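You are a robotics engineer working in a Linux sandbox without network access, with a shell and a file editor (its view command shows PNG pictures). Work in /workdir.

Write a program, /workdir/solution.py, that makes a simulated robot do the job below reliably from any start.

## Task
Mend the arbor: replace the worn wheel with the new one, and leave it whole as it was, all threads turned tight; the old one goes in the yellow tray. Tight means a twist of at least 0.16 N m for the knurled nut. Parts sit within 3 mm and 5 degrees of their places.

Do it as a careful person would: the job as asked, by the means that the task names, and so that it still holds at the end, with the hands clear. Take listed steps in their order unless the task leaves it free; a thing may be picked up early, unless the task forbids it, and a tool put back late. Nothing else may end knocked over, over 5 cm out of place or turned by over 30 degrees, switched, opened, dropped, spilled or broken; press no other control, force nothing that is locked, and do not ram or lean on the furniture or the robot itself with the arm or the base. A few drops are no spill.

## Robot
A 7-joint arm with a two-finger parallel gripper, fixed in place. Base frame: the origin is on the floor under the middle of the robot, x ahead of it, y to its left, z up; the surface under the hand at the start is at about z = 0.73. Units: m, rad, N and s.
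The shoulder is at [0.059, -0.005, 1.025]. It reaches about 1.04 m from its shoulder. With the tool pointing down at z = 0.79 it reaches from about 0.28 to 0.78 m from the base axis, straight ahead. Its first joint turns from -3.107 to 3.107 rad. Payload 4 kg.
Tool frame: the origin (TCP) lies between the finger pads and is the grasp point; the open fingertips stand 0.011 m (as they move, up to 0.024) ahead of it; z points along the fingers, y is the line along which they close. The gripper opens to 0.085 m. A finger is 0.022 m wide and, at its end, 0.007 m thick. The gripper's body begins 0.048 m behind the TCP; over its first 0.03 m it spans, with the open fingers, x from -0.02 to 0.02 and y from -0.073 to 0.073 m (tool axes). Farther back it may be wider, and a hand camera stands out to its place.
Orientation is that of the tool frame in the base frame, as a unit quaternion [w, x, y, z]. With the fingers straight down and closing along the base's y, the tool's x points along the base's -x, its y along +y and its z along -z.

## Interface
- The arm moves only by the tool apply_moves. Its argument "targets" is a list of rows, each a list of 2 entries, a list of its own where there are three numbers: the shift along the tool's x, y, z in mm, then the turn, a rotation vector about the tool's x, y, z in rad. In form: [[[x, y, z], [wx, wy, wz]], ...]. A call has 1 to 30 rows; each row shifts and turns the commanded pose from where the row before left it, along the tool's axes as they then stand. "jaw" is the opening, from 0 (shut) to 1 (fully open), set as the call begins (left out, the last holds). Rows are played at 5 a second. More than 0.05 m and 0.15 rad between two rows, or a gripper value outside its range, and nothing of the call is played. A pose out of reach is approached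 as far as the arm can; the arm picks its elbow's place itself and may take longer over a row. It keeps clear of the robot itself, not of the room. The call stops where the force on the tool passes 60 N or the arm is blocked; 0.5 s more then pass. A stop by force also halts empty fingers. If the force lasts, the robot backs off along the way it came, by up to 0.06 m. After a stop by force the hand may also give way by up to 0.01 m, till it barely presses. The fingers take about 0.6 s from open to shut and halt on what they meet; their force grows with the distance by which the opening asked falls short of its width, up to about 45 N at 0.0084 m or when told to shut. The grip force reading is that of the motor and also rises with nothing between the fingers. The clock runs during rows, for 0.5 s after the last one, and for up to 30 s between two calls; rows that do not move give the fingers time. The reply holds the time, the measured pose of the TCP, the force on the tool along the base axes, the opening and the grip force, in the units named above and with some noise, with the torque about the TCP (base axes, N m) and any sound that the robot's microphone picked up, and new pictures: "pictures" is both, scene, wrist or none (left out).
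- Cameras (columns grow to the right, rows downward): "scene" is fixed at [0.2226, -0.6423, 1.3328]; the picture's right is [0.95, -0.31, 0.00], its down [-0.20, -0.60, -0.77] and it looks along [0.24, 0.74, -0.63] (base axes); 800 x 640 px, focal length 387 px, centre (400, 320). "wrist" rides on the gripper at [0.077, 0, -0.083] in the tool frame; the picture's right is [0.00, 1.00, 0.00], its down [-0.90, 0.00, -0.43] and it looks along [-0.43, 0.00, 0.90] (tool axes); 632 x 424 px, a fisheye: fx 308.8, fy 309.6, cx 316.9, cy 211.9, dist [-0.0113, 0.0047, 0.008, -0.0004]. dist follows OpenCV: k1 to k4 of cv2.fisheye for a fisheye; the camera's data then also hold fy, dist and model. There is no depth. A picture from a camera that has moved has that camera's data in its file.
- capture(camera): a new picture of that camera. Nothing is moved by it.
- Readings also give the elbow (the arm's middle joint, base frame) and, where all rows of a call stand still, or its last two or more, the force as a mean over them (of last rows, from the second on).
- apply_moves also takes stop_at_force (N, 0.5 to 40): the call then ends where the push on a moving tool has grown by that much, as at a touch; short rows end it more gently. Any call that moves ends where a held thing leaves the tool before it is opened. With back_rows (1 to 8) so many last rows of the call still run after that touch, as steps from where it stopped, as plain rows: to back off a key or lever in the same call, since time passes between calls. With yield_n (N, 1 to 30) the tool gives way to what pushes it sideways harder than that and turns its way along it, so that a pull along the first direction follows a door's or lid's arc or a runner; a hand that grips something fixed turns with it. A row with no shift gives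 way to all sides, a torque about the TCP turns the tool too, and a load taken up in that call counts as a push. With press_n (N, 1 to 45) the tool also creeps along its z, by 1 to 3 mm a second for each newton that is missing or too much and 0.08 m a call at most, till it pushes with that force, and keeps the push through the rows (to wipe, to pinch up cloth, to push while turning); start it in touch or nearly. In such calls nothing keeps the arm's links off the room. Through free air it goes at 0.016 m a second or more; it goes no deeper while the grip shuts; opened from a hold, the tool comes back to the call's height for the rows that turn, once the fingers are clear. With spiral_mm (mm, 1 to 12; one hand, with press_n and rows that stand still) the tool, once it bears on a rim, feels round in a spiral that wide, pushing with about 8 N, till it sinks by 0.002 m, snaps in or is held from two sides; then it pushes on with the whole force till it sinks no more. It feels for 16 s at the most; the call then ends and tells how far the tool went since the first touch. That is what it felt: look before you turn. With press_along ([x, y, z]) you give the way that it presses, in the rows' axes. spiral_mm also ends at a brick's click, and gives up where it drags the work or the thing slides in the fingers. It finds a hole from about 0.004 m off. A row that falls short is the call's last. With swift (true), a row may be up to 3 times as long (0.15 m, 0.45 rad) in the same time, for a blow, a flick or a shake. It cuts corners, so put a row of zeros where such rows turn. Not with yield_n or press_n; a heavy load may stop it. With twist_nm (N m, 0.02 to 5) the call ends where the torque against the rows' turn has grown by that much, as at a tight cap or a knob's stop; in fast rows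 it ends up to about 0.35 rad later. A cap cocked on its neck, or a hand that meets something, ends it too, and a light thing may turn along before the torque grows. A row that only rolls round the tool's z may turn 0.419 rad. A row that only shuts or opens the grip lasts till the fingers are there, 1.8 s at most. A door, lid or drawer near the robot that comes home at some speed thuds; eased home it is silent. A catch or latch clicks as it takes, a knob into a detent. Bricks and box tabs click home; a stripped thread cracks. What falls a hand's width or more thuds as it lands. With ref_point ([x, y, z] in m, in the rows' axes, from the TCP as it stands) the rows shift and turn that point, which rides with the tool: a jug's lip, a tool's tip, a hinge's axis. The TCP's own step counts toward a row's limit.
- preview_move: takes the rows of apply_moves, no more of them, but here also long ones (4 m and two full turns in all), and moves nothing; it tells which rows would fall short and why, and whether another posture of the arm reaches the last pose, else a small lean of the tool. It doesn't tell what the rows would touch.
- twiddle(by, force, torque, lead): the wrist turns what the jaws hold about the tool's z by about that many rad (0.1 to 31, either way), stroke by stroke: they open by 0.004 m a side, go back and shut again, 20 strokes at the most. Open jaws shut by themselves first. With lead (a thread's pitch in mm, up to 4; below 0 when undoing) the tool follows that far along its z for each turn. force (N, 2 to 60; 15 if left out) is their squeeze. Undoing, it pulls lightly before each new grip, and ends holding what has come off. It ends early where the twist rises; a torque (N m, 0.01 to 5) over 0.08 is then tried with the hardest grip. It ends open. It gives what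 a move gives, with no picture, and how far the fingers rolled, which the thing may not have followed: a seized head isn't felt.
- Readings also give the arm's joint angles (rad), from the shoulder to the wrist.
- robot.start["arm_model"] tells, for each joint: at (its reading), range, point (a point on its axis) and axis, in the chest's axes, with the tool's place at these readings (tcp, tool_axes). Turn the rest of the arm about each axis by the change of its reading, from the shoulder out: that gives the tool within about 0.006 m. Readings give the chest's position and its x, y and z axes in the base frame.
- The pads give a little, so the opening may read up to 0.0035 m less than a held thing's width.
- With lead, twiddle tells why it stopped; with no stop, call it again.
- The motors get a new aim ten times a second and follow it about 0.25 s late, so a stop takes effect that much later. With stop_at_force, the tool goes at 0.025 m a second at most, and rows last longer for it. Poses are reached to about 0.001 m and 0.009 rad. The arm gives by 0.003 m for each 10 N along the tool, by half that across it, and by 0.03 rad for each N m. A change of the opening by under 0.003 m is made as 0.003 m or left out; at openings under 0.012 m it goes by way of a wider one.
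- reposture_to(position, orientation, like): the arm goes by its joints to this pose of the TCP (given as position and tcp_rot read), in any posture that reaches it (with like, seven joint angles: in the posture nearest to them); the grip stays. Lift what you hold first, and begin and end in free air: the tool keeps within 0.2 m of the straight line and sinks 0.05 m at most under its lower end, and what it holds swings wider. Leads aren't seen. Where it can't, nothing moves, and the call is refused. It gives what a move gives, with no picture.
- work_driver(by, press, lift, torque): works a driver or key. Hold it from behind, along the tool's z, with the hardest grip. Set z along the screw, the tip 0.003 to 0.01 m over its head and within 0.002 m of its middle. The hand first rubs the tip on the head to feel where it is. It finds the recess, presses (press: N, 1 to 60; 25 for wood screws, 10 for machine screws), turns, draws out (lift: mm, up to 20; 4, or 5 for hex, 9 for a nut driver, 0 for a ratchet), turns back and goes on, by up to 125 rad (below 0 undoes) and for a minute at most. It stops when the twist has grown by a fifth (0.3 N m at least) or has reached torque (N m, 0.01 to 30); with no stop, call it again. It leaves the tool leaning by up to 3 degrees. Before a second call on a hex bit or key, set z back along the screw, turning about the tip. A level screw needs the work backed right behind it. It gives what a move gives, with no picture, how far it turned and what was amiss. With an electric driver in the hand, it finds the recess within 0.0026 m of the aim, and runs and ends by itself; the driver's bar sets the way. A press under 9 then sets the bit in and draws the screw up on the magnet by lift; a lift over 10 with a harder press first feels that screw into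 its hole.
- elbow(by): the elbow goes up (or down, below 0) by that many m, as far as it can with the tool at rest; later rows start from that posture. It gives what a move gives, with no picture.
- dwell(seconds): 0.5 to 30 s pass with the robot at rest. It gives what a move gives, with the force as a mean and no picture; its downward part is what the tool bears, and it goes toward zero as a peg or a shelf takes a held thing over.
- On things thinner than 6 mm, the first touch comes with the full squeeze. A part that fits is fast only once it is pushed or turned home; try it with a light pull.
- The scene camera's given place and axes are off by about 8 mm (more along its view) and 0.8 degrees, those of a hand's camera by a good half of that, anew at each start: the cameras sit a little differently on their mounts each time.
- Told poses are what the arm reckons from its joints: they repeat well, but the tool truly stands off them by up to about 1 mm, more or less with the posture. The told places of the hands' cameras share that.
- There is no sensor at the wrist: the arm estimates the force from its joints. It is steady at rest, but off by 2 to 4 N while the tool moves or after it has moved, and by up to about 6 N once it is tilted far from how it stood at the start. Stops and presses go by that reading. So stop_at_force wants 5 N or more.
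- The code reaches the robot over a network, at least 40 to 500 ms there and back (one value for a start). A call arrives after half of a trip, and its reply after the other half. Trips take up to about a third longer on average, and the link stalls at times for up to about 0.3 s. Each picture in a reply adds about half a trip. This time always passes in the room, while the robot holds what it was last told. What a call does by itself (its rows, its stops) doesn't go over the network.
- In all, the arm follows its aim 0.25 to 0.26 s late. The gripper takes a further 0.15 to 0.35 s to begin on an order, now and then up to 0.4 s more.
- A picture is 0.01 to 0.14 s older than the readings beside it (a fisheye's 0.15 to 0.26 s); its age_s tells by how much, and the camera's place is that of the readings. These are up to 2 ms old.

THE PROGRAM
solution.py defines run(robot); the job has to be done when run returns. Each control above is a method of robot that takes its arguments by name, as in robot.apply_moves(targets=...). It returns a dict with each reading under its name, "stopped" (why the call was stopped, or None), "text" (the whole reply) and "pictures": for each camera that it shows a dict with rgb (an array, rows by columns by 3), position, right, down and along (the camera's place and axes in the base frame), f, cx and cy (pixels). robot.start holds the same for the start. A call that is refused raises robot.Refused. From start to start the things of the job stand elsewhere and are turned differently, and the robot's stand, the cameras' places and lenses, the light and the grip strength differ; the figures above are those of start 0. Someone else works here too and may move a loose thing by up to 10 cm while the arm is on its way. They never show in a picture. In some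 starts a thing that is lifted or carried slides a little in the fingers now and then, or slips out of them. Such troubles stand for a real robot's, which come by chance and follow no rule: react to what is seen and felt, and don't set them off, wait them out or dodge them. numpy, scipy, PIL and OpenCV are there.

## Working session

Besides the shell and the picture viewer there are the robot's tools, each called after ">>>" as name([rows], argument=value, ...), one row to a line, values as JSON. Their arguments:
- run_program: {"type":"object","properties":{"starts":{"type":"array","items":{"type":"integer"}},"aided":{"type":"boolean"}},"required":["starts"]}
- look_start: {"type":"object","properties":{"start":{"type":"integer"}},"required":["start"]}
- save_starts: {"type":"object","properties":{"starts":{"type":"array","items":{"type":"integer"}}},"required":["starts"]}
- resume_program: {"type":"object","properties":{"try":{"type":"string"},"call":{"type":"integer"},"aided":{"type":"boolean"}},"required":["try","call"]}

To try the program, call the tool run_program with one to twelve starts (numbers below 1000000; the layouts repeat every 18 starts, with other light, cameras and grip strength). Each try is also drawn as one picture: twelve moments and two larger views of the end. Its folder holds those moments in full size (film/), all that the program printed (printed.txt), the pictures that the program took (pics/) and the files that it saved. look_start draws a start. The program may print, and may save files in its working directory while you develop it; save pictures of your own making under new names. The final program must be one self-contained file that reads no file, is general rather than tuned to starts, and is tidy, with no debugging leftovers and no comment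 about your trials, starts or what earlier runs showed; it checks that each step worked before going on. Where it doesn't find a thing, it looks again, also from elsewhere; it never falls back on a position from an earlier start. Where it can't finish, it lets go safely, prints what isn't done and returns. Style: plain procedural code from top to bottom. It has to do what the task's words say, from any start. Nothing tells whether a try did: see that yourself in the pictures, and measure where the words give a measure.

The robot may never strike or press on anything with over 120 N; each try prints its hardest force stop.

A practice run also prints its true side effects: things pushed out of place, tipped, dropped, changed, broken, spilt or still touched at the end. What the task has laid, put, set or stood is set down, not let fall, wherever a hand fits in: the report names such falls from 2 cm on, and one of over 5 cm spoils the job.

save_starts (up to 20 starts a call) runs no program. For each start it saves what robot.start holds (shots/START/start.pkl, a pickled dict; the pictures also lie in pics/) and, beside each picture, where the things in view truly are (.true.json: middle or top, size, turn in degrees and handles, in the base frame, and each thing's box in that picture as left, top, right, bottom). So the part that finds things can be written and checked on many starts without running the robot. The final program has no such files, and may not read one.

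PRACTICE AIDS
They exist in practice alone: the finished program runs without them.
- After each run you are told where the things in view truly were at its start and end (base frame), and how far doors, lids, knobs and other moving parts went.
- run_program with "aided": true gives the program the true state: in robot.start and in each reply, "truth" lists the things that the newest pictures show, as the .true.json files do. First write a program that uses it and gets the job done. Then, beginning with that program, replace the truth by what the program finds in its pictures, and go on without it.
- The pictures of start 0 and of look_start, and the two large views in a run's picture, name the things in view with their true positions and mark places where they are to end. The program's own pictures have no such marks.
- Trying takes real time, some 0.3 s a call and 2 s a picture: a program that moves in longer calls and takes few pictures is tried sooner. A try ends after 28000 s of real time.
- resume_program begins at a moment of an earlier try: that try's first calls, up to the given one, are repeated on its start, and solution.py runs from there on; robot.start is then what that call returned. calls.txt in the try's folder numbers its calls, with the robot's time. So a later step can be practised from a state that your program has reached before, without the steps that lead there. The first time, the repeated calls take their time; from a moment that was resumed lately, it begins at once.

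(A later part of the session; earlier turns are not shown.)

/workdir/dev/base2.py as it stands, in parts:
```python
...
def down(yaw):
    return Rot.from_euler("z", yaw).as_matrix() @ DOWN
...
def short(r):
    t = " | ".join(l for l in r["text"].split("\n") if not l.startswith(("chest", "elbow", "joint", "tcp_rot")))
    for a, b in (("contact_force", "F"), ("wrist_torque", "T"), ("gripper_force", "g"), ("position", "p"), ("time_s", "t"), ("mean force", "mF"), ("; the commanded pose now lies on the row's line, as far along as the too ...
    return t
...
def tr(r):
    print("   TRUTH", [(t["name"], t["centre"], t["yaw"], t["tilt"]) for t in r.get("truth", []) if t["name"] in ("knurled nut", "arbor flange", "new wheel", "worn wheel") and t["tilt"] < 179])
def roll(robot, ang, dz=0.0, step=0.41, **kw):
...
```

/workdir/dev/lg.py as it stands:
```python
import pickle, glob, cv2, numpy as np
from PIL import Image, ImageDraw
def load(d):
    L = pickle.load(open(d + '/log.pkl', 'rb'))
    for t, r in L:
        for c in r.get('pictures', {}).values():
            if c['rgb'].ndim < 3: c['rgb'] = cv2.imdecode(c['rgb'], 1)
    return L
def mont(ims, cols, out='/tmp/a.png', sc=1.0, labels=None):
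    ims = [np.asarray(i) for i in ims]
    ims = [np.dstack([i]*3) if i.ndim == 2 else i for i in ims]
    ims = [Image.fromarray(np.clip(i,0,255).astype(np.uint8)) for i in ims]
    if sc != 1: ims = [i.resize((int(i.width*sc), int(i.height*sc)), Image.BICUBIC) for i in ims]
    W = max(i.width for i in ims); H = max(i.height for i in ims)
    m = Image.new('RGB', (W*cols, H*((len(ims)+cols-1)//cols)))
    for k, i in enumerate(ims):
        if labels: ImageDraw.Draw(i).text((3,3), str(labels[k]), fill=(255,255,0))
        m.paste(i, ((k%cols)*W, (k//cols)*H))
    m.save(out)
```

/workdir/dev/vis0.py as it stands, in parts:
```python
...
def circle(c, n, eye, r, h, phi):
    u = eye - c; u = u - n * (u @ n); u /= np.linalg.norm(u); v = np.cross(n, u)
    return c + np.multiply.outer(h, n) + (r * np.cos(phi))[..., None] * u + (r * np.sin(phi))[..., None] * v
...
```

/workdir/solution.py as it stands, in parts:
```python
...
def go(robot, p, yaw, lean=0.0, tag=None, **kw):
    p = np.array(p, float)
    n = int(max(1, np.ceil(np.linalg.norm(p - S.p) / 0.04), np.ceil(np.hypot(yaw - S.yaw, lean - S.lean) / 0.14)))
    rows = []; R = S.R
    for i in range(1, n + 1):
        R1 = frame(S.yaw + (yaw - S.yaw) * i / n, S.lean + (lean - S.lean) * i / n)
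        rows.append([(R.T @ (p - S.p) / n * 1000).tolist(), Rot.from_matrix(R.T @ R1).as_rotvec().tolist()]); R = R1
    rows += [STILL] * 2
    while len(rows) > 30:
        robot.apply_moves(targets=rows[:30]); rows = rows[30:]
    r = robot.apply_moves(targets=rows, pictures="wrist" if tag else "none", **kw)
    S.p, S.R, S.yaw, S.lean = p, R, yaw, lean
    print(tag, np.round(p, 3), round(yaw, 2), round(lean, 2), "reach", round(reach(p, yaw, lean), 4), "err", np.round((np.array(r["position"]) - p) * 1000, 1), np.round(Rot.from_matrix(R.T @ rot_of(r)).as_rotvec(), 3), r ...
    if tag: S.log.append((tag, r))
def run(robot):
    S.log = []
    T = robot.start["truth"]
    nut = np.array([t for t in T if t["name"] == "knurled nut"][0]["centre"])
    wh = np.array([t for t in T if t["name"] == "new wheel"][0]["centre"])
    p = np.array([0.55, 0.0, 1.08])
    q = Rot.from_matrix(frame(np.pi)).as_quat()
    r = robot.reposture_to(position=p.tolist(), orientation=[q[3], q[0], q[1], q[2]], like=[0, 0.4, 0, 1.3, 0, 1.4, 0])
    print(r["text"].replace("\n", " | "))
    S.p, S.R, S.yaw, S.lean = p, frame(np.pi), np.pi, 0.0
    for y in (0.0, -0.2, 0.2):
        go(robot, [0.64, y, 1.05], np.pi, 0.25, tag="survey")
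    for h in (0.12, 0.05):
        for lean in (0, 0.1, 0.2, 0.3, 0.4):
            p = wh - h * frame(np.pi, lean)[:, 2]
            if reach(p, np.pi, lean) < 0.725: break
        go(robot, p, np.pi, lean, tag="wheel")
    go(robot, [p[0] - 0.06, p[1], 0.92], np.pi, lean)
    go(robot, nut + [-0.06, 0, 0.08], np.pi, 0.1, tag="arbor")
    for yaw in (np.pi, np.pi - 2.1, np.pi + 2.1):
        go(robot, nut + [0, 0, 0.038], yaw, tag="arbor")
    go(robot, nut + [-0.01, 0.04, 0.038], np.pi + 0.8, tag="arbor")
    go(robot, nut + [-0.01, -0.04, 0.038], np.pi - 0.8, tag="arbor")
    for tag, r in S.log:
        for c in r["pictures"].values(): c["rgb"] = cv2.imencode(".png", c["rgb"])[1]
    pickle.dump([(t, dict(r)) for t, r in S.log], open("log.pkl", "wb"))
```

```bash
mkdir -p /workdir/dev && cd /workdir/dev && cat > main.py <<'E'
"""Mends the arbor: nut, flange and worn wheel off; new wheel, flange and nut on again.

Parts are found with the wrist camera, and each step is checked by sight or touch.
Lengths are in metres, except the outlines and colour zones, which are in millimetres.
The place of a round part is the middle of its upper face.
"""
from types import SimpleNamespace

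import cv2
import numpy as np
from scipy.optimize import least_squares
from scipy.spatial.transform import Rotation

UP = np.array([0.0, 0.0, 1.0])
STILL = [[0, 0, 0], [0, 0, 0]]
TRIES = 6

# The robot.
FULL_OPENING = 0.085
FINGERTIP = 0.0238                       # ahead of the TCP, fingers nearly shut
WRIST = 0.3095                           # behind the TCP
REACH = 0.728                            # from shoulder to wrist
SWING = 2.4                              # turn of the hand either way
CAMERA = np.array([0.077, 0.0, -0.083])
HAND_OUTLINE = np.array([[x, y, z] for x in (-0.02, 0.02) for y in np.linspace(-0.073, 0.073, 7)
                         for z in (-0.048, -0.08)] + [[x, y, -0.065] for x in (0.06, 0.1) for y in (-0.025, 0.025)])

# The bench, and a map of it with one cell per millimetre.
TABLE = 0.73
ARBOR_HEIGHT = 0.134
THREAD_LENGTH = 0.009
THREAD_PITCH = 0.0015
TIGHT = 0.25
TRAY_SIZE = np.array([0.13, 0.10])
TRAY_RIM = TABLE + 0.03
TRAY_FLOOR = TABLE + 0.004
MAP_CORNER = np.array([0.25, -0.6])
MAP = MAP_CORNER + np.stack(np.mgrid[:720, :1200], -1) / 1000
SURVEY = [(0.62, 0.0), (0.62, 0.26), (0.62, -0.26), (0.45, -0.26), (0.45, 0.0), (0.45, 0.26), (0.74, 0.15), (0.74, -0.15)]

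# How the inside of an edge differs from its outside, as weights of red, green and blue.
LIGHTER = np.array([0.3, 0.5, 0.2])
PINKER = np.array([0.7, -1.2, 0.5])
REDDER = np.array([1.5, -1.0, -0.5])

# depth: how far its underside is ahead of the TCP in a grip; seat: how far that is under the nut's top.
# arcs: radius, height, angles from the camera's side, contrast.  zones: radii and colour, seen from above.
NUT = SimpleNamespace(
    name="nut", radius=0.014, height=0.014, depth=0.0268, seat=0.014,
    arcs=[(13.6, -14, 0, 60, -LIGHTER), (13.6, 0, 120, 180, -LIGHTER)],
    zones=[(6, 11, "dark"), (23, 28, "ground")])
FLANGE = SimpleNamespace(
    name="flange", radius=0.017, height=0.012, depth=0.026, seat=0.026,
    arcs=[(5.3, 0, 0, 180, -LIGHTER), (17, -6.5, 0, 55, LIGHTER), (17, -6.5, 125, 180, PINKER + LIGHTER)],
    zones=[(8, 14, "pale"), (24, 29, "ground")])
WORN_WHEEL = SimpleNamespace(
    name="worn wheel", radius=0.026, height=0.016, depth=0.0235, seat=0.042,
    arcs=[(6, 0, 0, 180, -LIGHTER), (17.5, 0, 0, 180, -PINKER), (26, -3, 130, 180, PINKER)],
    zones=[(0, 3, "dark"), (8, 15, "pale"), (19, 23, "brown")])
NEW_WHEEL = SimpleNamespace(
    name="new wheel", radius=0.026, height=0.016, depth=0.0235, seat=0.042,
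    arcs=[(6, 0, 0, 180, -LIGHTER), (17.5, 0, 0, 180, -PINKER), (26, 0, 125, 180, PINKER), (26, -16, 0, 55, PINKER)],
    zones=[(0, 3, "dark"), (8, 14, "pale"), (20, 24, "pink")])
STACK = SimpleNamespace(
    name="arbor",
    arcs=[(4.15, -1.5, 0, 180, LIGHTER), (13.5, -0.2, 110, 180, -LIGHTER), (13.6, -13.8, 0, 60, -LIGHTER),
          (26, -39, 0, 70, REDDER), (26, -29, 95, 125, REDDER)],
    zones=[(0, 3, "bright"), (7, 11, "dark")])

hand = SimpleNamespace()    # robot, last reply, held part and its pose in the fingers, camera correction
bench = SimpleNamespace()   # table colour, top of the arbor, height of its stack, last known places


class Mishap(Exception):
    """A step has not worked and may be tried again."""


# ---------------------------------------------------------------- moving

def at(point, z):
    return np.array([point[0], point[1], z])


def distance(a, b):
    return np.linalg.norm(np.asarray(a)[..., :2] - np.asarray(b)[:2], axis=-1)


def bearing(point):
    return np.arctan2(point[1] - hand.shoulder[1], point[0] - hand.shoulder[0])


def frame(yaw, lean=0.0):
    """Tool axes with the camera's side facing yaw and the fingers leaning that way from straight down."""
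    return Rotation.from_euler("ZXY", [yaw, np.pi, lean]).as_matrix()


def tool_axes():
    w, x, y, z = hand.reply["tcp_rot"]
    return Rotation.from_quat([x, y, z, w]).as_matrix()


def attitude():
    axes = tool_axes()
    return np.arctan2(axes[0, 1], -axes[1, 1]), np.arcsin(axes[2, 0])


def position():
    """The place of the held part, or of the TCP when the hand is empty."""
    return hand.reply["position"] + tool_axes() @ hand.offset


def overreach(tcp, axes):
    """By how much the TCP has to come inwards to be within reach; below zero if it is."""
    wrist = tcp - WRIST * axes[:, 2] - hand.shoulder
    return np.hypot(wrist[0], wrist[1]) - np.sqrt(REACH ** 2 - wrist[2] ** 2)


def safe_height():
    """The height at which the fingers, and what they hold, pass over the arbor."""
    return bench.top[2] + 0.014 + (hand.part.height if hand.part else FINGERTIP)


def set_held(part, offset=(0, 0, 0), pitch=0.0):
    """Notes what is in the fingers, where, and at which lean of the tool it lies level."""
    hand.part, hand.offset, hand.pitch = part, np.array(offset, float), pitch


def play(rows, **options):
    """Plays the rows and tells whether they were stopped."""
    for first in range(0, len(rows), 30):
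        hand.reply = hand.robot.apply_moves(targets=rows[first:first + 30], **options)
        part = hand.part
        if part and (hand.reply["width"] < 2 * part.radius - 0.006 or "left the" in str(hand.reply["stopped"])):
            bench.places[part.name], bench.stack = position(), None
            set_held(None)
            raise Mishap(f"the {part.name} slipped out of the fingers")
        if hand.reply["stopped"]:
            return True
    return False


def go(point, yaw=None, lean=None, step=0.035, **options):
    """Moves position() in a straight line, and tells whether one of the options stopped it."""
    start, tcp, axes = position(), np.array(hand.reply["position"]), tool_axes()
    old = np.array(attitude())
    new = old if yaw is None else np.array([yaw, lean or 0.0])
    count = int(max(np.linalg.norm(point - start) / step, np.linalg.norm(new - old) / 0.135)) + 1
    rows = []
    for share in np.arange(1, count + 1) / count:
        next_axes = frame(*(old + share * (new - old)))
        next_tcp = start + share * (point - start) - next_axes @ hand.offset
        next_tcp -= max(0.0, overreach(next_tcp, next_axes)) * frame(bearing(next_tcp))[:, 0]
        shift, turn = axes.T @ (next_tcp - tcp), Rotation.from_matrix(axes.T @ next_axes).as_rotvec()
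        pieces = int(max(np.linalg.norm(shift) / 0.049, np.linalg.norm(turn) / 0.149)) + 1
        rows += [[(1000 * shift / pieces).tolist(), (turn / pieces).tolist()]] * pieces
        tcp, axes = next_tcp, next_axes
    stopped = play(rows + [STILL], **options)
    if stopped and not options:
        raise Mishap("the arm was stopped on its way")
    return stopped


def rise():
    if position()[2] < safe_height() - 0.003:
        go(at(position(), safe_height()))


def travel(point, yaw, lean=0.0):
    """Goes up, across and down to the point."""
    rise()
    go(at(point, max(point[2], safe_height())), yaw, lean)
    if point[2] < safe_height():
        go(point, yaw, lean)


def lower(z, beyond=0.006):
    """Goes gently down to a touch that is expected at height z, and returns the height reached."""
    for _ in range(3):
        before = position()[2]
        stopped = go(at(position(), z - beyond), step=0.003, stop_at_force=7)
        if not stopped or position()[2] < z + 0.002 or position()[2] > before - 0.001:
            break
    return position()[2]


def roll(angle, lift=0.0, step=0.4, **options):
    """Turns the upright hand on the spot, anticlockwise from above, rising by lift half-way."""
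    count = int(abs(angle) / step) + 1
    rows = [[[0, 0, 0], [0, 0, -angle / count]]] * count
    if lift:
        rows.insert(count // 2, [[0, 0, -1000 * lift], [0, 0, 0]])
    return play(rows + [STILL], **options)


def set_opening(width):
    play([STILL], jaw=min(1.0, width / FULL_OPENING))


def grip(part, opening=0.0):
    set_opening(opening)
    if abs(hand.reply["width"] - (2 * part.radius - 0.001)) > 0.003:
        set_opening(2 * part.radius + 0.014)
        raise Mishap(f"the fingers did not close on the {part.name}")


def release(part):
    set_held(None)
    set_opening(2 * part.radius + 0.011)


# ---------------------------------------------------------------- seeing

def snap():
    """A wrist picture, with the row from which on the fingers or their load hide the view."""
    picture = dict(hand.robot.capture(camera="wrist")["pictures"]["wrist"])
    picture["image"] = cv2.GaussianBlur(picture["rgb"].astype(np.float32), (0, 0), 0.8)
    corner = [hand.part.radius + 0.005, 0, hand.part.height] if hand.part else [0.016, 0.04, 0.014]
    picture["last_row"] = project(picture, position() + tool_axes() @ corner, hand.mount)[1]
    return picture


def look(point, z):
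    """A picture from straight above the point, with position() at height z."""
    if not hand.part and hand.reply["width"] < FULL_OPENING - 0.003:
        rise()
        set_opening(FULL_OPENING)
    yaw, lean = bearing(point), 0.0 if hand.part else 0.2
    travel(at(point - (frame(yaw, lean) @ (CAMERA - [0.015, 0, 0]))[:len(point)], z), yaw, lean)
    return snap()


def project(picture, points, mount):
    """Pixels of the points; mount corrects the camera's told place (3 numbers) and axes (3 more)."""
    told = np.array([picture["right"], picture["down"], picture["along"]]).T
    ray = (points - picture["position"] - told @ mount[:3]) @ (told @ Rotation.from_rotvec(mount[3:]).as_matrix())
    aside = np.hypot(ray[..., 0], ray[..., 1]) + 1e-12
    angle = np.arctan2(aside, ray[..., 2])
    scale = angle * np.polyval([*picture["dist"][::-1], 1], angle ** 2) / aside
    return np.stack([picture["cx"] + picture["f"] * ray[..., 0] * scale,
                     picture["cy"] + picture["fy"] * ray[..., 1] * scale], -1)


def sample(picture, pixels):
    return cv2.remap(picture["image"], pixels.astype(np.float32), None, cv2.INTER_LINEAR, borderMode=cv2.BORDER_REPLICATE)


def colour_map(picture, z):
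    """Lays the picture on the map at height z and sorts its colours by how they differ from the table's."""
    pixels = project(picture, np.dstack([MAP, np.full(MAP.shape[:2], z)]), hand.mount)
    seen = (pixels[..., 1] > 2) & (pixels[..., 1] < picture["last_row"])
    seen &= np.hypot(pixels[..., 0] - picture["cx"], pixels[..., 1] - picture["cy"]) < 0.93 * picture["cx"]
    r, g, b = np.moveaxis(np.log(sample(picture, pixels) + 8), -1, 0)
    if bench.tint is None:
        bench.tint = np.median((r - g)[seen]), np.median((b - g)[seen])
    red, blue = r - g - bench.tint[0], b - g - bench.tint[1]
    table = seen & (np.abs(red) < 0.1) & (np.abs(blue) < 0.1)
    light = g - np.median(g[table if table.any() else seen])
    colours = {
        "table": table & (light > -0.9),
        "wood": (red > 0.2) & (blue < -0.1) & (blue > -0.5) & (light > -0.6),
        "yellow": blue < -0.5,
        "blue": (blue > 0.15) & (red < 0.08),
        "pink": (red > 0.38) & (blue > 0.0),
        "brown": (red > 0.22) & (blue > -0.1) & (light < -0.1),
        "pale": (red > 0.08) & (red < 0.38) & (blue > -0.1) & (light > -0.5),
        "bright": light > -0.2,
        "dark": ~table & (blue > -0.3) & (light < -0.45),
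    }
    colours["ground"] = colours["table"] | colours["wood"] | colours["yellow"] | colours["blue"]
    return {name: (mask & seen).astype(np.uint8) for name, mask in colours.items()}


def cell(points):
    index = np.rint((points[..., :2] - MAP_CORNER) * 1000).astype(int)
    return np.clip(index[..., 0], 0, MAP.shape[0] - 1), np.clip(index[..., 1], 0, MAP.shape[1] - 1)


def best_cell(score):
    return MAP[np.unravel_index(np.argmax(score), score.shape)]


def zone_score(colours, zones):
    """For each cell, how well the rings around it have the colours of the zones."""
    radius = np.hypot(*np.mgrid[-30:31, -30:31])
    score = 1.0
    for inner, outer, colour in zones:
        ring = ((radius >= inner) & (radius <= outer)).astype(np.float32)
        score = score * cv2.filter2D(colours[colour], cv2.CV_32F, ring / ring.sum())
    return score


def largest_patch(mask):
    """The map points of the largest solid patch, or None if there is none of some size."""
    count, labels, stats, _ = cv2.connectedComponentsWithStats(cv2.morphologyEx(mask, cv2.MORPH_OPEN, np.ones((11, 11))))
    if count < 2 or stats[1:, cv2.CC_STAT_AREA].max() < 2500:
        return None
    return MAP[labels == 1 + np.argmax(stats[1:, cv2.CC_STAT_AREA])].astype(np.float32)


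def spot_base(picture):
    patch = largest_patch(colour_map(picture, TABLE + 0.012)["blue"])
    return None if patch is None else np.array(cv2.minAreaRect(patch)[0])


def tray_outline(picture):
    """The tray's middle, the yaw of a hand that closes along it, and whether all of it was seen."""
    patch = largest_patch(colour_map(picture, TRAY_RIM)["yellow"])
    if patch is None:
        return None, None, False
    middle, size, angle = cv2.minAreaRect(patch)
    yaw = np.radians(angle) + (np.pi / 2 if size[0] > size[1] else 0.0) - bearing(middle)
    whole = np.abs(sorted(size, reverse=True) - TRAY_SIZE).max() < 0.015
    return np.array(middle), bearing(middle) + (yaw + np.pi / 2) % np.pi - np.pi / 2, whole


def spot_tray(picture):
    return tray_outline(picture)[0]


def spot_part(picture, part):
    score = zone_score(colour_map(picture, TABLE + 0.004 + part.height), part.zones)
    return best_cell(cv2.blur(score, (5, 5))) if score.max() > 0.4 else None


def search(name, spot):
    """Looks where the thing was last seen, then all over the table; returns its place and a picture from above it."""
    near, far = safe_height() + 0.03, safe_height() + 0.13
    views = [(place, far) for place in SURVEY]
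    if name in bench.places:
        views = [(bench.places[name], near), (bench.places[name], far)] + views
    for place, z in views:
        for _ in range(4):
            picture = look(np.array(place[:2]), z)
            found = spot(picture)
            if found is None:
                break
            if z == near and distance(found, place) < 0.02:
                bench.places[name] = found
                return found, picture
            place, z = found, near
    raise Mishap(f"the {name} is nowhere to be seen")


def arc_points(arcs):
    """Rows of radius, height, angle and contrast weights, spread along the arcs."""
    points = []
    for radius, height, first, last, contrast in arcs:
        count = max(6, int(np.radians(last - first) * max(radius, 6) / 1.5))
        for angle in np.radians(first + (last - first) * (np.arange(count) + 0.5) / count):
            points += [[radius / 1000, height / 1000, side * angle, *contrast] for side in (1, -1)]
    return np.array(points)


def axis_of(state):
    return np.array([state[3], state[4], 1.0]) / np.linalg.norm([state[3], state[4], 1.0])


def outline(picture, points, state, turn=0.0, grow=1.0):
    """Pixels of a part's arcs; state holds its place (3 numbers), its slope (2) and the camera's mount (6)."""
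    axis = axis_of(state)
    across = np.cross(axis, picture["position"] - state[:3])
    across /= np.linalg.norm(across)
    radius, height, angle = grow * points[:, 0:1], points[:, 1:2], points[:, 2:3] + turn
    rim = radius * (np.cos(angle) * np.cross(across, axis) + np.sin(angle) * across)
    return project(picture, state[:3] + height * axis + rim, state[5:])


def trace_edges(picture, points, state, span, slack):
    """Finds the edges within span pixels of the outline, after sliding that by up to slack pixels."""
    pixels = outline(picture, points, state)
    normals = (outline(picture, points, state, turn=0.01) - pixels)[:, ::-1] * [1, -1]
    normals /= np.linalg.norm(normals, axis=1, keepdims=True)
    normals *= np.sign(((outline(picture, points, state, grow=1.01) - pixels) * normals).sum(1, keepdims=True))

    def contrast(places):
        step = sample(picture, places - normals[:, None]) - sample(picture, places + normals[:, None])
        return (step * points[:, None, 3:]).sum(-1)

    slides = np.mgrid[-slack:slack + 1, -slack:slack + 1].reshape(2, -1).T
    merit = np.tanh(contrast(pixels[:, None] + slides) / 25).mean(0)
    pixels = pixels + slides[np.argmax(merit)]
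    steps = np.arange(-span, span + 0.01, 0.25)
    profile = contrast(pixels[:, None] + steps[:, None] * normals[:, None])
    peak, strength = steps[profile.argmax(1)], profile.max(1)
    share = np.maximum(profile - 0.7 * strength[:, None], 0) * (np.abs(steps - peak[:, None]) < 2)
    offsets = (share * steps).sum(1) / (share.sum(1) + 1e-9)
    weights = (np.abs(peak) < span) * (strength > 4) * np.tanh(strength / 15)
    return pixels + offsets[:, None] * normals, normals, weights


def fit(part, pictures, place, axis, doubt, slack=20):
    """Fits the part's arcs to the pictures; doubt gives the uncertainty of the leading entries of the state.

    Returns the state and the share of the outline that lies on edges in the worst picture.
    """
    points, doubt = arc_points(part.arcs), np.array(doubt)
    guess = np.r_[place, axis[:2] / axis[2], hand.mount]
    change = np.zeros(len(doubt))

    def state_of(change):
        return guess + np.pad(change * doubt, (0, len(guess) - len(doubt)))

    def misses(change):
        return np.array([((outline(picture, points, state_of(change)) - pixels) * normals).sum(1)
                         for picture, (pixels, normals, _) in zip(pictures, edges)])

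    for span in (7, 4, 3, 2):
        edges = [trace_edges(picture, points, state_of(change), span, slack) for picture in pictures]
        weights = np.array([weight for _, _, weight in edges])
        change = least_squares(lambda c: np.r_[(misses(c) * weights).ravel(), 1.5 * c], change, loss="soft_l1").x
        slack = 0
    return state_of(change), ((weights > 0) * (np.abs(misses(change)) < 1.3)).mean(1).min()


def check_grip():
    """Measures how the held part lies in the fingers, and tells whether it could be made out."""
    part, axes = hand.part, tool_axes()
    expected_axis = -frame(attitude()[0], attitude()[1] - hand.pitch)[:, 2]
    state, quality = fit(part, [snap()], position(), expected_axis, [0.004] * 3 + [0.05] * 2)
    if quality < 0.5:
        return False
    offset, axis = axes.T @ (state[:3] - hand.reply["position"]), axes.T @ axis_of(state)
    set_held(part, offset * [1, 0, 1], np.arctan2(axis[0], -axis[2]))
    return True


# ---------------------------------------------------------------- the steps

def retry(step, *arguments):
    """Repeats a step that has gone wrong; each step picks up from the state in which it finds things."""
    for _ in range(TRIES - 1):
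        try:
            return step(*arguments)
        except Mishap as mishap:
            print(f"Trying again: {mishap}.")
    return step(*arguments)


def take_stock():
    """Makes sure that the arbor, the tray and the new wheel are all there."""
    spotters = {"arbor": spot_base, "tray": spot_tray, NEW_WHEEL.name: lambda picture: spot_part(picture, NEW_WHEEL)}
    for place in SURVEY:
        picture = look(np.array(place), safe_height() + 0.13)
        for name in spotters.keys() - bench.places.keys():
            found = spotters[name](picture)
            if found is not None:
                bench.places[name] = found
        if len(bench.places) == len(spotters):
            return
    raise Mishap("no sight of the " + " and the ".join(spotters.keys() - bench.places.keys()))


def measure_arbor():
    """Finds the spindle from all round, which also shows how the camera sits, and feels the nut's height."""
    base, overview = search("arbor", spot_base)
    score = zone_score(colour_map(overview, TABLE + ARBOR_HEIGHT), STACK.zones) * (distance(MAP, base) < 0.04)
    if score.max() < 0.3:
        raise Mishap("no nut is to be seen on the arbor")
    top = at(best_cell(cv2.blur(score, (3, 3))), TABLE + ARBOR_HEIGHT)
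    pictures = [overview]
    for turn, aside in ((-2.1, 0), (-0.8, -0.04), (0, 0), (0.8, 0.04), (2.1, 0)):
        travel(at(top, safe_height()) + frame(bearing(top)) @ [-abs(aside) / 4, -aside, 0], bearing(top) + turn)
        pictures.append(snap())
    mount_doubt = [1e-6] * 2 + [0.004] * 3 + [0.006] * 3
    state, quality = fit(STACK, pictures, top, UP, [0.01, 0.01, 0.004] + mount_doubt, slack=28)
    if quality < 0.5:
        raise Mishap("the spindle could not be made out")
    bench.top, bench.stack = state[:3], None
    felt = stack_height()
    if abs(felt - bench.top[2]) > 0.008:
        raise Mishap("the nut is not where it was seen")
    state, _ = fit(STACK, pictures, at(state, felt), UP, [0.01, 0.01, 0.0001] + mount_doubt, slack=28)
    bench.top, hand.mount = state[:3], state[5:]


def stack_height():
    """Feels how high the parts on the spindle reach, with a fingertip on either side of it."""
    if bench.stack is None:
        rise()
        set_opening(0.018)
        travel(at(bench.top, safe_height()), np.clip(attitude()[0], *swing_limits()))
        bench.stack = lower(bench.top[2] - WORN_WHEEL.seat + FINGERTIP) - FINGERTIP
        go(position() + 0.003 * UP)
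    return bench.stack


def swing_limits():
    return bearing(bench.top) - SWING, bearing(bench.top) + SWING


def seated_height(part):
    return bench.top[2] - part.seat + part.height


def is_on_spindle(part):
    return stack_height() > seated_height(part) - part.height / 2


def reach_for_stack(part, height, yaw):
    """Puts the open fingers round the part on the spindle whose top is at that height."""
    tcp = at(bench.top, height - part.height + part.depth)
    go(at(position(), max(position()[2], height + FINGERTIP + 0.006)))
    set_opening(2 * part.radius + 0.012)
    go(at(tcp, position()[2]), yaw)
    if lower(tcp[2], beyond=0.0) > tcp[2] + 0.002:
        raise Mishap(f"the fingers do not get round the {part.name}")


def unscrew():
    """Turns the nut off stroke by stroke, pulling lightly to feel when it is free."""
    first, last = swing_limits()
    for _ in range(14):
        grip(NUT)
        start = position()[2]
        roll(last - attitude()[0], lift=0.004)
        if position()[2] > start + 0.003:
            return
        height = position()[2]
        release(NUT)
        roll(first - attitude()[0])
        go(at(bench.top, height - 0.0003), first)
    raise Mishap("the nut does not come off")


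def lift_off(part):
    height = stack_height()
    bench.stack = None
    if part is NUT:
        reach_for_stack(part, height, swing_limits()[0])
        unscrew()
    else:
        reach_for_stack(part, max(height, seated_height(part)), attitude()[0])
        grip(part)
    set_held(part, [0, 0, part.depth - part.height])
    if go(at(position(), safe_height()), step=0.005, stop_at_force=20):
        release(part)
        raise Mishap(f"the {part.name} sticks on the spindle")


def set_down(place, floor, yaw):
    """Sets the held part down on a floor of that height, leaning the hand only if the reach calls for it."""
    part = hand.part
    top = at(place, floor + part.height)
    leans = sorted(hand.pitch + np.arange(-0.3, 0.31, 0.03), key=lambda lean: abs(lean - hand.pitch))
    lean = next((lean for lean in leans
                 if overreach(top + 0.05 * UP - frame(yaw, lean) @ hand.offset, frame(yaw, lean)) < 0), hand.pitch)
    travel(top + 0.045 * UP, yaw, lean)
    if lower(top[2], beyond=0.012) > top[2] + 0.014:
        raise Mishap(f"something is in the way of the {part.name}")
    bench.places[part.name] = position()
    release(part)
    rise()


def park():
    """Sets the held part down on a free piece of the table near the arbor."""
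    for turn in (0.0, -0.9, 0.9, -1.6, 1.6):
        view = bench.top - 0.16 * frame(bearing(bench.top) + turn)[:, 0]
        free = cv2.medianBlur(colour_map(look(view[:2], safe_height()), TABLE)["table"], 5)
        room = cv2.distanceTransform(free, cv2.DIST_L2, 5) / 1000
        room *= (distance(MAP, bench.top) > 0.135) & (np.abs(distance(MAP, hand.shoulder) - 0.49) < 0.15)
        place = best_cell(np.minimum(room, 0.07) - 0.05 * distance(MAP, view))
        if room[cell(place)] > 0.045:
            return set_down(place, TABLE, bearing(place))
    raise Mishap(f"there is no room for the {hand.part.name}")


def lay_in_tray():
    middle, yaw, whole = tray_outline(search("tray", spot_tray)[1])
    if not whole:
        raise Mishap("the tray is not in full view")
    set_down(middle, TRAY_FLOOR, yaw)


def take_off(part):
    """Takes the part off the spindle; the worn wheel goes in the tray, the others on the table."""
    if not hand.part and is_on_spindle(part):
        lift_off(part)
    if hand.part is WORN_WHEEL:
        lay_in_tray()
    elif hand.part:
        park()
    if is_on_spindle(part):
        raise Mishap(f"the {part.name} is still on the spindle")


def plan_grip(part, place, axis, overview):
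    """The TCP, yaw and lean that best grip the lying part: in reach, square to it and clear of other things."""
    middle = place - axis * part.height / 2
    colours, away = colour_map(overview, middle[2]), distance(MAP, middle) - part.radius
    level = colours["table"] | (colours["wood"] | colours["pale"]) * (middle[2] - part.height / 2 > TABLE + 0.005)
    ground = max(level, colours["yellow"], colours["blue"], key=lambda mask: mask[away < 0.015].sum())
    free = cv2.morphologyEx((ground | (away < 0.003)).astype(np.uint8), cv2.MORPH_CLOSE, np.ones((5, 5)))
    room = cv2.distanceTransform(free, cv2.DIST_L2, 5)
    pads = np.array([[x, side * (part.radius + y), 0] for x in np.linspace(-0.011, 0.011, 5)
                     for y in (0.006, 0.014) for side in (1, -1)])
    plans = []
    for yaw in bearing(middle) + np.arange(-SWING, SWING + 0.01, 0.06):
        upright = frame(yaw)
        square = -np.arcsin(axis @ upright[:, 0])
        cost = (80 * abs(axis @ upright[:, 1]) + abs(yaw - bearing(middle))
                - min(room[cell(middle + pads @ upright.T)].min(), 10)
                + sum(10 * np.cos(yaw - failed) ** 20 for failed in bench.blocked))
        for lean in square + np.arange(-10, 11) * 0.05:
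            axes = frame(yaw, lean)
            tcp = middle - axes[:, 2] * (part.depth - part.height / 2) + 0.008 * abs(lean - square) * UP
            body = tcp + HAND_OUTLINE @ axes.T
            fouls = (distance(body, bench.top) < 0.04) & (body[:, 2] < bench.top[2] + 0.01)
            if overreach(tcp - 0.05 * axes[:, 2], axes) < 0 and overreach(tcp, axes) < 0 and not fouls.any():
                plans.append((cost + 25 * abs(lean - square), tcp, yaw, lean))
    if not plans:
        raise Mishap(f"the {part.name} lies where the hand cannot get at it")
    return min(plans, key=lambda plan: plan[0])[1:]


def pick_up(part):
    """Finds the part wherever it lies, takes a second look from just above it and grips it."""
    found, overview = search(part.name, lambda picture: spot_part(picture, part))
    pictures, place, axis = [overview], at(found, TABLE + 0.004 + part.height), UP
    for _ in range(4):
        state, quality = fit(part, pictures, place, axis, [0.01, 0.01, 0.006] + [0.2 if part.radius > 0.02 else 0.02] * 2)
        if quality < 0.5:
            raise Mishap(f"the {part.name} is not where it was seen")
        place, axis = state[:3], axis_of(state) if np.hypot(*state[3:5]) > 0.08 else UP
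        tcp, yaw, lean = plan_grip(part, place, axis, overview)
        if len(pictures) > 1 and np.abs(np.subtract(attitude(), (yaw, lean))).max() < 0.3:
            break
        travel(tcp - 0.055 * frame(yaw, lean)[:, 2], yaw, lean)
        pictures.append(snap())
    back = -0.045 * frame(yaw, lean)[:, 2]
    go(tcp + back, yaw, lean)
    set_opening(2 * part.radius + 0.012)
    for _ in range(2):
        if not go(tcp, yaw, lean, step=0.004, stop_at_force=7):
            break
    if position()[2] > tcp[2] + 0.003:
        bench.blocked.append(yaw)
        go(tcp + back, yaw, lean)
        raise Mishap(f"the fingers do not get round the {part.name}")
    grip(part)
    bench.blocked.clear()
    axis = tool_axes().T @ axis
    set_held(part, tool_axes().T @ (place - position()) * [1, 0, 1], np.arctan2(axis[0], -axis[2]))
    go(position() + back)


def slide_on():
    """Slides the held part down the spindle; the nut is turned until its thread has caught."""
    part = hand.part
    rest = seated_height(part) + (THREAD_LENGTH if part is NUT else 0.0)
    above = at(bench.top, bench.top[2] + part.height + 0.007)
    travel(at(above, safe_height()), bearing(above) + np.pi / 2 - 2 * hand.pitch, hand.pitch)
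    if not check_grip():
        park()
        raise Mishap(f"the {part.name} has shifted in the fingers")
    go(above, attitude()[0], hand.pitch)
    go(above, attitude()[0], hand.pitch)
    bench.stack = None
    if lower(rest) > rest + 0.003:
        play([STILL] * 2, press_n=10, spiral_mm=6)
        if lower(rest) > rest + 0.003:
            park()
            raise Mishap(f"the {part.name} does not go on the spindle")
    if part is NUT:
        go(position() - 0.0025 * UP, swing_limits()[0], hand.pitch, twist_nm=1.0)
        start = position()
        go(start + 0.004 * UP)
        if position()[2] > start[2] + 0.0025:
            raise Mishap("the nut's thread has not caught")
        go(position() - 0.003 * UP)
    release(part)


def put_on(part):
    """Puts the part on the spindle and feels that it sits there."""
    highest = seated_height(part) + (THREAD_LENGTH if part is NUT else 0.0) + 0.002
    if not hand.part and not is_on_spindle(part):
        pick_up(part)
    if hand.part:
        slide_on()
    if not is_on_spindle(part):
        raise Mishap(f"the {part.name} is not on the spindle")
    if stack_height() > highest:
        lift_off(part)
        park()
        raise Mishap(f"the {part.name} did not sit right")


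def tighten():
    """Runs the nut down, then turns it on slowly; the twist shows as the change of torque on letting go."""
    first, last = swing_limits()
    reach_for_stack(NUT, stack_height(), last)
    bench.stack, twist, firm = None, 0.0, 2 * NUT.radius - 0.0055
    for _ in range(14):
        grip(NUT, firm)
        met = roll(first + 0.4 - attitude()[0], lift=-THREAD_PITCH * SWING / np.pi, twist_nm=0.25)
        height = position()[2]
        if met:
            roll(-0.3, step=0.04)
            loaded = hand.robot.dwell(seconds=0.5)["wrist_torque"][2]
            release(NUT)
            twist = abs(hand.robot.dwell(seconds=0.5)["wrist_torque"][2] - loaded)
            if twist > TIGHT:
                break
            firm = max(0.0, firm - 0.003)
        else:
            release(NUT)
        roll(last - attitude()[0])
        go(at(bench.top, max(height, bench.top[2] - NUT.height + NUT.depth)), last)
    if twist <= TIGHT:
        raise Mishap("the nut does not come tight")
    if abs(stack_height() - bench.top[2]) > 0.002:
        raise Mishap("the nut does not sit at its old height")


def stow_worn_wheel():
    """Looks into the tray, and fetches the worn wheel if it is not there."""
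    for _ in range(2):
        if hand.part:
            lay_in_tray()
        middle, picture = search("tray", spot_tray)
        found = spot_part(picture, WORN_WHEEL)
        if found is not None and np.all(np.abs((at(found - middle, 0) @ frame(tray_outline(picture)[1]))[1::-1])
                                        < TRAY_SIZE / 2 - 0.02):
            return
        pick_up(WORN_WHEEL)
    raise Mishap("the worn wheel is not in the tray")


def let_go():
    """Sets down whatever is held, and takes the hand clear."""
    try:
        if hand.part:
            park()
    except Mishap:
        if hand.part:
            go(at(position(), TABLE), step=0.003, stop_at_force=7)
    set_held(None)
    set_opening(hand.reply["width"] + 0.012)
    rise()
    go(position() + 0.08 * UP - 0.1 * frame(bearing(position()))[:, 0])


def begin():
    """Brings the arm into a posture from which the hand can turn far either way."""
    x, y, z, w = Rotation.from_matrix(frame(0.0)).as_quat()
    hand.reply = hand.robot.reposture_to(position=[0.55, 0.0, TABLE + 0.35], orientation=[w, x, y, z],
                                         like=[0, 0.4, 0, 1.3, 0, 1.4, 0])


def run(robot):
    joints = np.array(robot.start["arm_model"]["point"]) + robot.start["chest position"]
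    hand.robot, hand.reply, hand.shoulder, hand.mount = robot, robot.start, at(joints[0], joints[1, 2]), np.zeros(6)
    set_held(None)
    bench.tint, bench.top, bench.stack = None, np.array([0, 0, TABLE + ARBOR_HEIGHT]), None
    bench.places, bench.blocked = {}, []
    steps = [
        ("get ready", begin),
        ("find the things", take_stock),
        ("measure the arbor", measure_arbor),
        ("take the nut off", take_off, NUT),
        ("take the flange off", take_off, FLANGE),
        ("take the worn wheel off", take_off, WORN_WHEEL),
        ("put the worn wheel in the tray", stow_worn_wheel),
        ("put the new wheel on", put_on, NEW_WHEEL),
        ("put the flange on", put_on, FLANGE),
        ("put the nut on", put_on, NUT),
        ("tighten the nut", tighten),
        ("check the tray", stow_worn_wheel),
    ]
    try:
        while steps:
            retry(*steps[0][1:])
            steps.pop(0)
        print("Done: the new wheel is on, the nut is tight and the worn wheel is in the tray.")
    except (Mishap, robot.Refused) as reason:
        print(f"Stopped: {reason}. Not done: " + ", ".join(step[0] for step in steps) + ".")
    try:
        let_go()
    except (Mishap, robot.Refused) as reason:
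        print(f"The hand could not be taken clear: {reason}.")
E
cat > devlog.py <<'E'


# ---------------------------------------------------------------- DEV
import pickle as _pk, traceback as _tb, sys as _sys
_LOG = []
_N = SimpleNamespace(call=0)
def _slim(v):
    if isinstance(v, dict): return {k: _slim(x) for k, x in v.items() if k not in ("rgb", "image")}
    if isinstance(v, (list, tuple)): return [_slim(x) for x in v]
    if isinstance(v, SimpleNamespace): return v.name
    if callable(v): return getattr(v, "__name__", "fn")
    return v
class _Proxy:
    def __init__(self, robot): self._r = robot; self.start = robot.start; self.Refused = robot.Refused
    def __getattr__(self, name):
        def call(**kw):
            chain = []; f = _sys._getframe(1)
            while f:
                if f.f_code.co_name in _FUNCS: chain.append(f.f_code.co_name)
                f = f.f_back
            r = getattr(self._r, name)(**kw); _N.call += 1
            for p in (r.get("pictures") or {}).values(): p["call"] = _N.call
            _LOG.append(dict(kind="call", n=_N.call, name=name, kw=kw, reply=_slim(dict(r)), chain=chain[::-1], part=_slim(getattr(hand, "part", None))))
            return r
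        return call
_FUNCS = {k for k, v in list(globals().items()) if callable(v) and getattr(v, "__globals__", None) is globals() and not k.startswith("_")}
def _wrap(name):
    f = globals()[name]
    def g(*a, **k):
        try: out = f(*a, **k)
        except Mishap as e:
            _LOG.append(dict(kind="mishap", name=name, n=_N.call, text=str(e))); raise
        _LOG.append(dict(kind="fn", name=name, n=_N.call, args=_slim(a), kw=k, out=_slim(out), mount=hand.mount.copy(), tint=bench.tint, top=bench.top.copy(), offset=hand.offset.copy(), pitch=hand.pitch))
        return out
    globals()[name] = g
for _n in ("fit", "spot_part", "spot_base", "tray_outline", "check_grip", "plan_grip", "stack_height", "lower", "take_off", "put_on", "tighten", "stow_worn_wheel", "measure_arbor", "snap", "set_down", "take_stock"):
    _wrap(_n)
_run = run
def run(robot):
    try:
        _run(_Proxy(robot))
        if "_after" in globals(): _after(hand.robot)
    except Exception:
        print(_tb.format_exc()[-1500:])
    finally:
        _pk.dump(_LOG, open("log.pkl", "wb"))
E
cat > build.sh <<'E'
#!/bin/bash
cd /workdir/dev; cat main.py devlog.py "$@" > ../solution.py; python3 -c "import ast;ast.parse(open('/workdir/solution.py').read())"
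E
chmod +x build.sh; ./build.sh
cat > t1.py <<'E'
from lg import *
import main as m
from main import *
import time
print(np.round(frame(0.3,0.2),3), np.round(Rotation.from_euler('z',.3).as_matrix()@np.diag([1,-1,-1.])@Rotation.from_euler('y',.2).as_matrix(),3))
hand.shoulder=np.array([.06,0,1.025])
def prep(r):
    hand.reply=r; set_held(None)
    hand.robot=SimpleNamespace(capture=lambda camera:r)
    return snap()
def draw(pic,part,state,sc=3,half=60):
    uv=outline(pic,arc_points(part.arcs),state)
    c=((uv.min(0)+uv.max(0))/2).round().astype(int)
    im=cv2.getRectSubPix(pic['rgb'],(2*half+1,2*half+1),(float(c[0]),float(c[1])))
    im=cv2.resize(im,None,fx=sc,fy=sc,interpolation=cv2.INTER_CUBIC)
    for p in (uv-c+half+.5)*sc-.5: cv2.circle(im,(int(round(p[0])),int(round(p[1]))),1,(0,255,255),-1)
    return im
if __name__=='__main__':
  ims=[]
  for d in sorted(glob.glob('../runs/007*')):
    L=load(d); bench.tint=None; hand.mount=np.zeros(6); bench.blocked=[]
    T={t['name']:t for l in L for t in l[1]['truth']}
    print(d)
    for i in range(3):
        p=prep(L[i][1]); t0=time.time()
        e=lambda a,n: None if a is None else np.round((a[:2]-T[n]['centre'][:2])*1000)
        print('  ',round(p['last_row']),e(spot_base(p),'arbor'),e(spot_tray(p),'yellow tray'),e(spot_part(p,NEW_WHEEL),'new wheel'),[round(float(zone_score(colour_map(p,.75),q.zones).max()),2) for q in (NEW_WHEEL,WORN_WHEEL,NUT,FLANGE)], round(time.time()-t0,1))
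    P=[prep(l[1]) for l in L if l[0]=='arbor']
    sc=zone_score(colour_map(P[0],.864),STACK.zones); top=at(best_cell(sc),.864)
    md=[1e-6]*2+[.004]*3+[.006]*3
    t0=time.time(); st,q=fit(STACK,P,top,UP,[.01,.01,.004]+md,slack=28)
    print('  stack',sc.max(),e(top,'arbor'),np.round((st[:3]-T['knurled nut']['centre']-.007*UP)*1000,1),np.round(st[5:]*1000,1),q,time.time()-t0)
    st,q=fit(STACK,P,at(st,.864),UP,[.01,.01,.0001]+md,slack=28); hand.mount=st[5:]; bench.top=st[:3]
    print('       ',np.round((st[:3]-T['knurled nut']['centre']-.007*UP)*1000,1),np.round(st[5:]*1000,1),q)
    P=[prep(l[1]) for l in L if l[0]=='wheel']
    f=spot_part(P[0],NEW_WHEEL)
    if f is None: f=np.array(T['new wheel']['centre'])
    place,axis=at(f,.75),UP
    for k in (1,2):
        st,q=fit(NEW_WHEEL,P[:k],place,axis,[.01,.01,.006,.2,.2]); place,axis=st[:3],axis_of(st)
        print('  wheel',np.round((place-axis*.008-T['new wheel']['centre'])*1000,1),np.round(st[3:5],3),q)
    t0=time.time(); print('  plan',plan_grip(NEW_WHEEL,place,axis if np.hypot(*st[3:5])>.08 else UP,P[0]),time.time()-t0)
    ims.append(draw(P[1],NEW_WHEEL,st,half=70))
  mont(ims,3)
E
python3 t1.py
```

```text
[[ 0.936  0.296  0.19 ]
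 [ 0.29  -0.955  0.059]
 [ 0.199  0.    -0.98 ]] [[ 0.936  0.296  0.19 ]
 [ 0.29  -0.955  0.059]
 [ 0.199  0.    -0.98 ]]
../runs/007_start18
   248 [25.  3.] None None [0.08, 0.17, 0.95, 0.83] 0.9
   248 [22.  6.] None None [0.02, 0.04, 0.93, 0.79] 0.9
   248 [18. -1.] None None [0.05, 0.08, 0.93, 0.81] 0.8
  stack 0.7282996 [-2.  0.] [ 0.9 -0.1  0.2] [-0.4 -3.4  3.9 -8.2 -1.8  3.6] 0.9262295081967213 0.45820116996765137
        [ 0.9 -0.1  0. ] [-0.4 -3.5  4.1 -8.3 -1.8  3.6] 0.9262295081967213
  wheel [-1.4 -0.5 -3.2] [0.025 0.001] 0.95625
  wheel [-1.  -0.2 -3. ] [ 0.019 -0.007] 0.9625
  plan (array([0.48912679, 0.23274056, 0.75954448]), np.float64(0.49695747689586145), np.float64(0.0)) 0.16429471969604492
../runs/007_start19
   244 [ 0. -4.] [2. 5.] [-1. -2.] [1.0, 0.41, 0.79, 0.69] 0.8
   244 [-1. -1.] [1. 0.] [-3.  2.] [0.86, 0.48, 0.81, 0.65] 0.8
   244 [-0. -7.] [ 2. 45.] [-1. -5.] [0.99, 0.41, 1.0, 0.69] 0.8
  stack 1.0000002 [-2. -3.] [-1.1  0.4  3.2] [ -2.8  -3.   -0.9 -15.5   0.1   9.9] 0.9344262295081968 0.4432225227355957
        [-1.1  0.4  0. ] [ -2.8  -4.7   2.2 -18.1   0.1   9.8] 0.9426229508196722
  wheel [-3.   0.1 -2.6] [0.033 0.014] 0.9625
  wheel [-2.5  0.3 -1.9] [0.021 0.007] 0.96875
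  plan (array([0.67763627, 0.04334077, 0.76055926]), np.float64(0.07005715011845316), np.float64(-7.703719777548943e-34)) 0.16944003105163574
../runs/007_start22
   247 [1. 2.] [ 3. 16.] [3. 2.] [0.94, 0.34, 0.77, 0.62] 0.9
   246 [1. 2.] [2. 8.] [3. 2.] [0.73, 0.47, 0.56, 0.62] 0.9
   246 [-0.  3.] [-5. 66.] [3. 3.] [0.95, 0.5, 1.0, 0.63] 1.1
  stack 0.8620689 [-3.  2.] [-0.5  0.7 -0.2] [  1.   -3.6  -4.3 -19.7  -1.6   1.1] 0.9590163934426229 0.3558228015899658
        [-0.5  0.7 -0. ] [  1.   -3.5  -4.5 -19.5  -1.4   1.2] 0.9672131147540983
  wheel [ 0.5  2.2 -0.7] [0.16  0.001] 0.99375
  wheel [-0.2  1.8 -2.2] [ 0.259 -0.006] 0.85
  plan (array([0.77708244, 0.06185807, 0.7617022 ]), np.float64(-0.03406821493080969), np.float64(0.04607034824043538)) 0.1772754192352295
../runs/007_start27
   247 [-2. -9.] [-3. -7.] [-5. -1.] [1.0, 0.48, 0.72, 0.67] 0.8
   248 [-4. -4.] [-4. -8.] [-6.  2.] [0.48, 0.36, 0.9, 0.69] 0.8
   248 [ -1. -15.] [-7. 10.] [-4. -7.] [1.0, 0.52, 1.0, 0.68] 0.9
  stack 0.7068966 [-4. -6.] [ 0.1 -0.3  2.3] [-5.8 -5.1  5.8 -7.2 -1.   5.3] 0.8852459016393442 0.45400166511535645
        [ 0.1 -0.3  0. ] [-5.8 -6.3  8.  -8.8 -1.   5.3] 0.9016393442622951
  wheel [-2.4 -0.9 -3.6] [0.146 0.065] 0.85625
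  wheel [-1.  -0.4 -2.7] [ 0.034 -0.001] 0.90625
  plan (array([0.69928487, 0.22560103, 0.75978435]), np.float64(0.3392523852278675), np.float64(0.0)) 0.15166997909545898
../runs/007_start33
   244 [16. 26.] [56.  4.] None [0.05, 0.45, 0.84, 0.64] 0.8
   244 [4. 5.] None None [0.01, 0.44, 1.0, 0.46] 0.8
   244 [ 2. -1.] [51. 17.] None [0.03, 0.5, 1.0, 0.4] 0.8
  stack 0.83620685 [1. 2.] [-1.4  0.  -0.8] [  0.6  -0.6   3.9 -20.4   7.   -3. ] 0.9508196721311475 0.3885519504547119
        [-1.5 -0.  -0. ] [  0.6  -0.2   3.2 -19.8   7.1  -3.1] 0.9426229508196722
  wheel [-1.9 -0.6  0.2] [0.035 0.005] 0.925
  wheel [-2.6 -0.3 -2.6] [ 0.02  -0.002] 0.95625
  plan (array([0.51455491, 0.22467439, 0.75989794]), np.float64(0.4590558233667646), np.float64(0.0)) 0.1636669635772705
../runs/007_start35
   249 [-0. -4.] [28. -4.] None [0.01, 0.34, 0.98, 0.36] 0.8
   248 [-1.  0.] [32. -3.] None [0.03, 0.31, 1.0, 0.55] 0.7
   248 [  0. -10.] [24. -4.] None [0.05, 0.3, 0.92, 0.74] 0.8
  stack 1.0000002 [ 2. -7.] [ 0.8  0.6 -2.6] [ -5.6  -3.3  11.3 -11.7  -4.9   6.2] 0.9672131147540983 0.4638071060180664
        [ 0.8  0.6 -0. ] [-5.6 -1.9  8.8 -9.7 -4.9  6. ] 0.9672131147540983
  wheel [-1.1  0.4 -2.7] [-0.317 -0.002] 1.0
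  wheel [-0.9  0.3 -2.4] [-0.315 -0.002] 1.0
  plan (array([0.5093972 , 0.21622927, 0.75833848]), np.float64(0.02464772799637227), np.float64(0.3053359685701767)) 0.15823054313659668
```

```bash
cd /workdir/dev; cat > t2.py <<'E'
from t1 import *
import copy
runs=[]
for d in sorted(glob.glob('../runs/007*')):
    L=load(d); bench.tint=None; hand.mount=np.zeros(6)
    T={t['name']:t for l in L for t in l[1]['truth']}
    top=np.array(T['knurled nut']['centre'])+.007*UP
    PA=[prep(l[1]) for l in L if l[0]=='arbor']; PW=[prep(l[1]) for l in L if l[0]=='wheel']; PS=[prep(l[1]) for l in L if l[0]=='survey']
    md=[1e-6]*2+[.004]*3+[.006]*3
    st,q=fit(STACK,PA,top,UP,[.01,.01,.0001]+md,slack=28); hand.mount=st[5:]
    w=np.array(T['new wheel']['centre'])+.008*UP
    sw,q=fit(NEW_WHEEL,PW,w,UP,[.01,.01,.006,.2,.2])
    obs=[]
    for part,s,P in ((STACK,st,PA+PS),(NEW_WHEEL,sw,PW+PS)):
        for p in P:
            uv=project(p,s[:3],hand.mount)
            if any(p is x for x in PS) and not (30<uv[1]<235): continue
            pts=arc_points(part.arcs)
            s1,q=fit(part,[p],s[:3],axis_of(s),[.003,.003,.003],slack=8)
            if q>.7: obs.append((part,p,trace_edges(p,pts,s1,2,0)))
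    runs.append((d,top,np.array(T['new wheel']['centre']),T['new wheel']['tilt'],st,sw,obs)); print(d,len(obs))
def arcs(part,dx): return [(a[0]+u,a[1]+v,*a[2:]) for a,(u,v) in zip(part.arcs,dx.reshape(-1,2))]
def pts(part,dx):
    P=arc_points(part.arcs); k=0
    for a,(u,v) in zip(part.arcs,dx.reshape(-1,2)):
        n=len(arc_points([a])); P[k:k+n,0]+=u/1000; P[k:k+n,1]+=v/1000; k+=n
    return P
nS,nW=2*len(STACK.arcs),2*len(NEW_WHEEL.arcs)
def res(x):
    out=[x[:nS]/1.0*2, x[nS:nS+nW]/np.tile([1.,.1],nW//2)*2]; PP={'arbor':pts(STACK,x[:nS]),'new wheel':pts(NEW_WHEEL,x[nS:nS+nW])}
    for k,(d,top,w,tilt,st,sw,obs) in enumerate(runs):
        y=x[nS+nW+14*k:][:14]/1000; mount=y[:6]
        A=np.r_[top+y[6:9],0,0,mount]; sl=y[12:14]*10+(sw[3:5] if tilt else 0); W=np.r_[0,0,0,sl,mount]; W[:3]=w+y[9:12]+.008*axis_of(W)
        out+=[y/np.r_[[.004]*3,[.008]*3,.001,.001,.0005,.001,.001,.0005,[.01 if tilt else .0002]*2]*2]
        for part,p,(px,nm,wt) in obs:
            out.append(((outline(p,PP[part.name],A if part is STACK else W)-px)*nm).sum(1)*wt)
    return np.concatenate(out)
r=least_squares(res,np.zeros(nS+nW+14*len(runs)),loss='soft_l1',max_nfev=12); x=r.x
print([np.round(a[:2],2) for a in arcs(STACK,x[:nS])],[np.round(a[:2],2) for a in arcs(NEW_WHEEL,x[nS:nS+nW])])
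print(np.round(x[nS+nW:].reshape(-1,14),1), np.sqrt(np.mean(r.fun**2)))
E
python3 t2.py
```

```text
[[ 0.936  0.296  0.19 ]
 [ 0.29  -0.955  0.059]
 [ 0.199  0.    -0.98 ]] [[ 0.936  0.296  0.19 ]
 [ 0.29  -0.955  0.059]
 [ 0.199  0.    -0.98 ]]
../runs/007_start18 8
../runs/007_start19 14
../runs/007_start22 14
../runs/007_start27 14
../runs/007_start33 11
../runs/007_start35 11
[array([4.12, 0.03]), array([13.56,  1.07]), array([ 13.65, -11.84]), array([ 26.02, -38.22]), array([ 25.95, -27.5 ])] [array([5.57, 0.63]), array([17.42,  0.72]), array([2.615e+01, 1.000e-02]), array([ 25.5, -15.8])]
[[-0.6 -1.5  2.5  0.1 -0.9  0.8  0.9 -0.1  0.2  0.2 -0.2 -0.2  0.  -0. ]
 [-2.7 -1.9  0.8 -4.1 -1.4  3.5 -1.1  0.4  0.1 -1.1  0.4  0.7  0.   0. ]
 [ 0.6 -0.6 -6.2 -6.8  1.1 -0.4 -0.5  0.8  0.5  0.4  1.7  0.1 -0.8  0.1]
 [-5.2 -3.7  6.   4.1 -5.2  4.6  0.2 -0.3  0.3  0.3 -0.3 -0.1  2.  -0.5]
 [ 1.3  2.8  1.5 -5.3  2.7 -2.3 -1.4  0.   0.3 -1.2 -0.3  0.3 -0.  -0. ]
 [-6.1  0.   7.9  0.9 -2.3  3.6  0.8  0.6 -0.6  0.4  0.4 -0.6 -1.   0.1]] 0.5923433951307142
```

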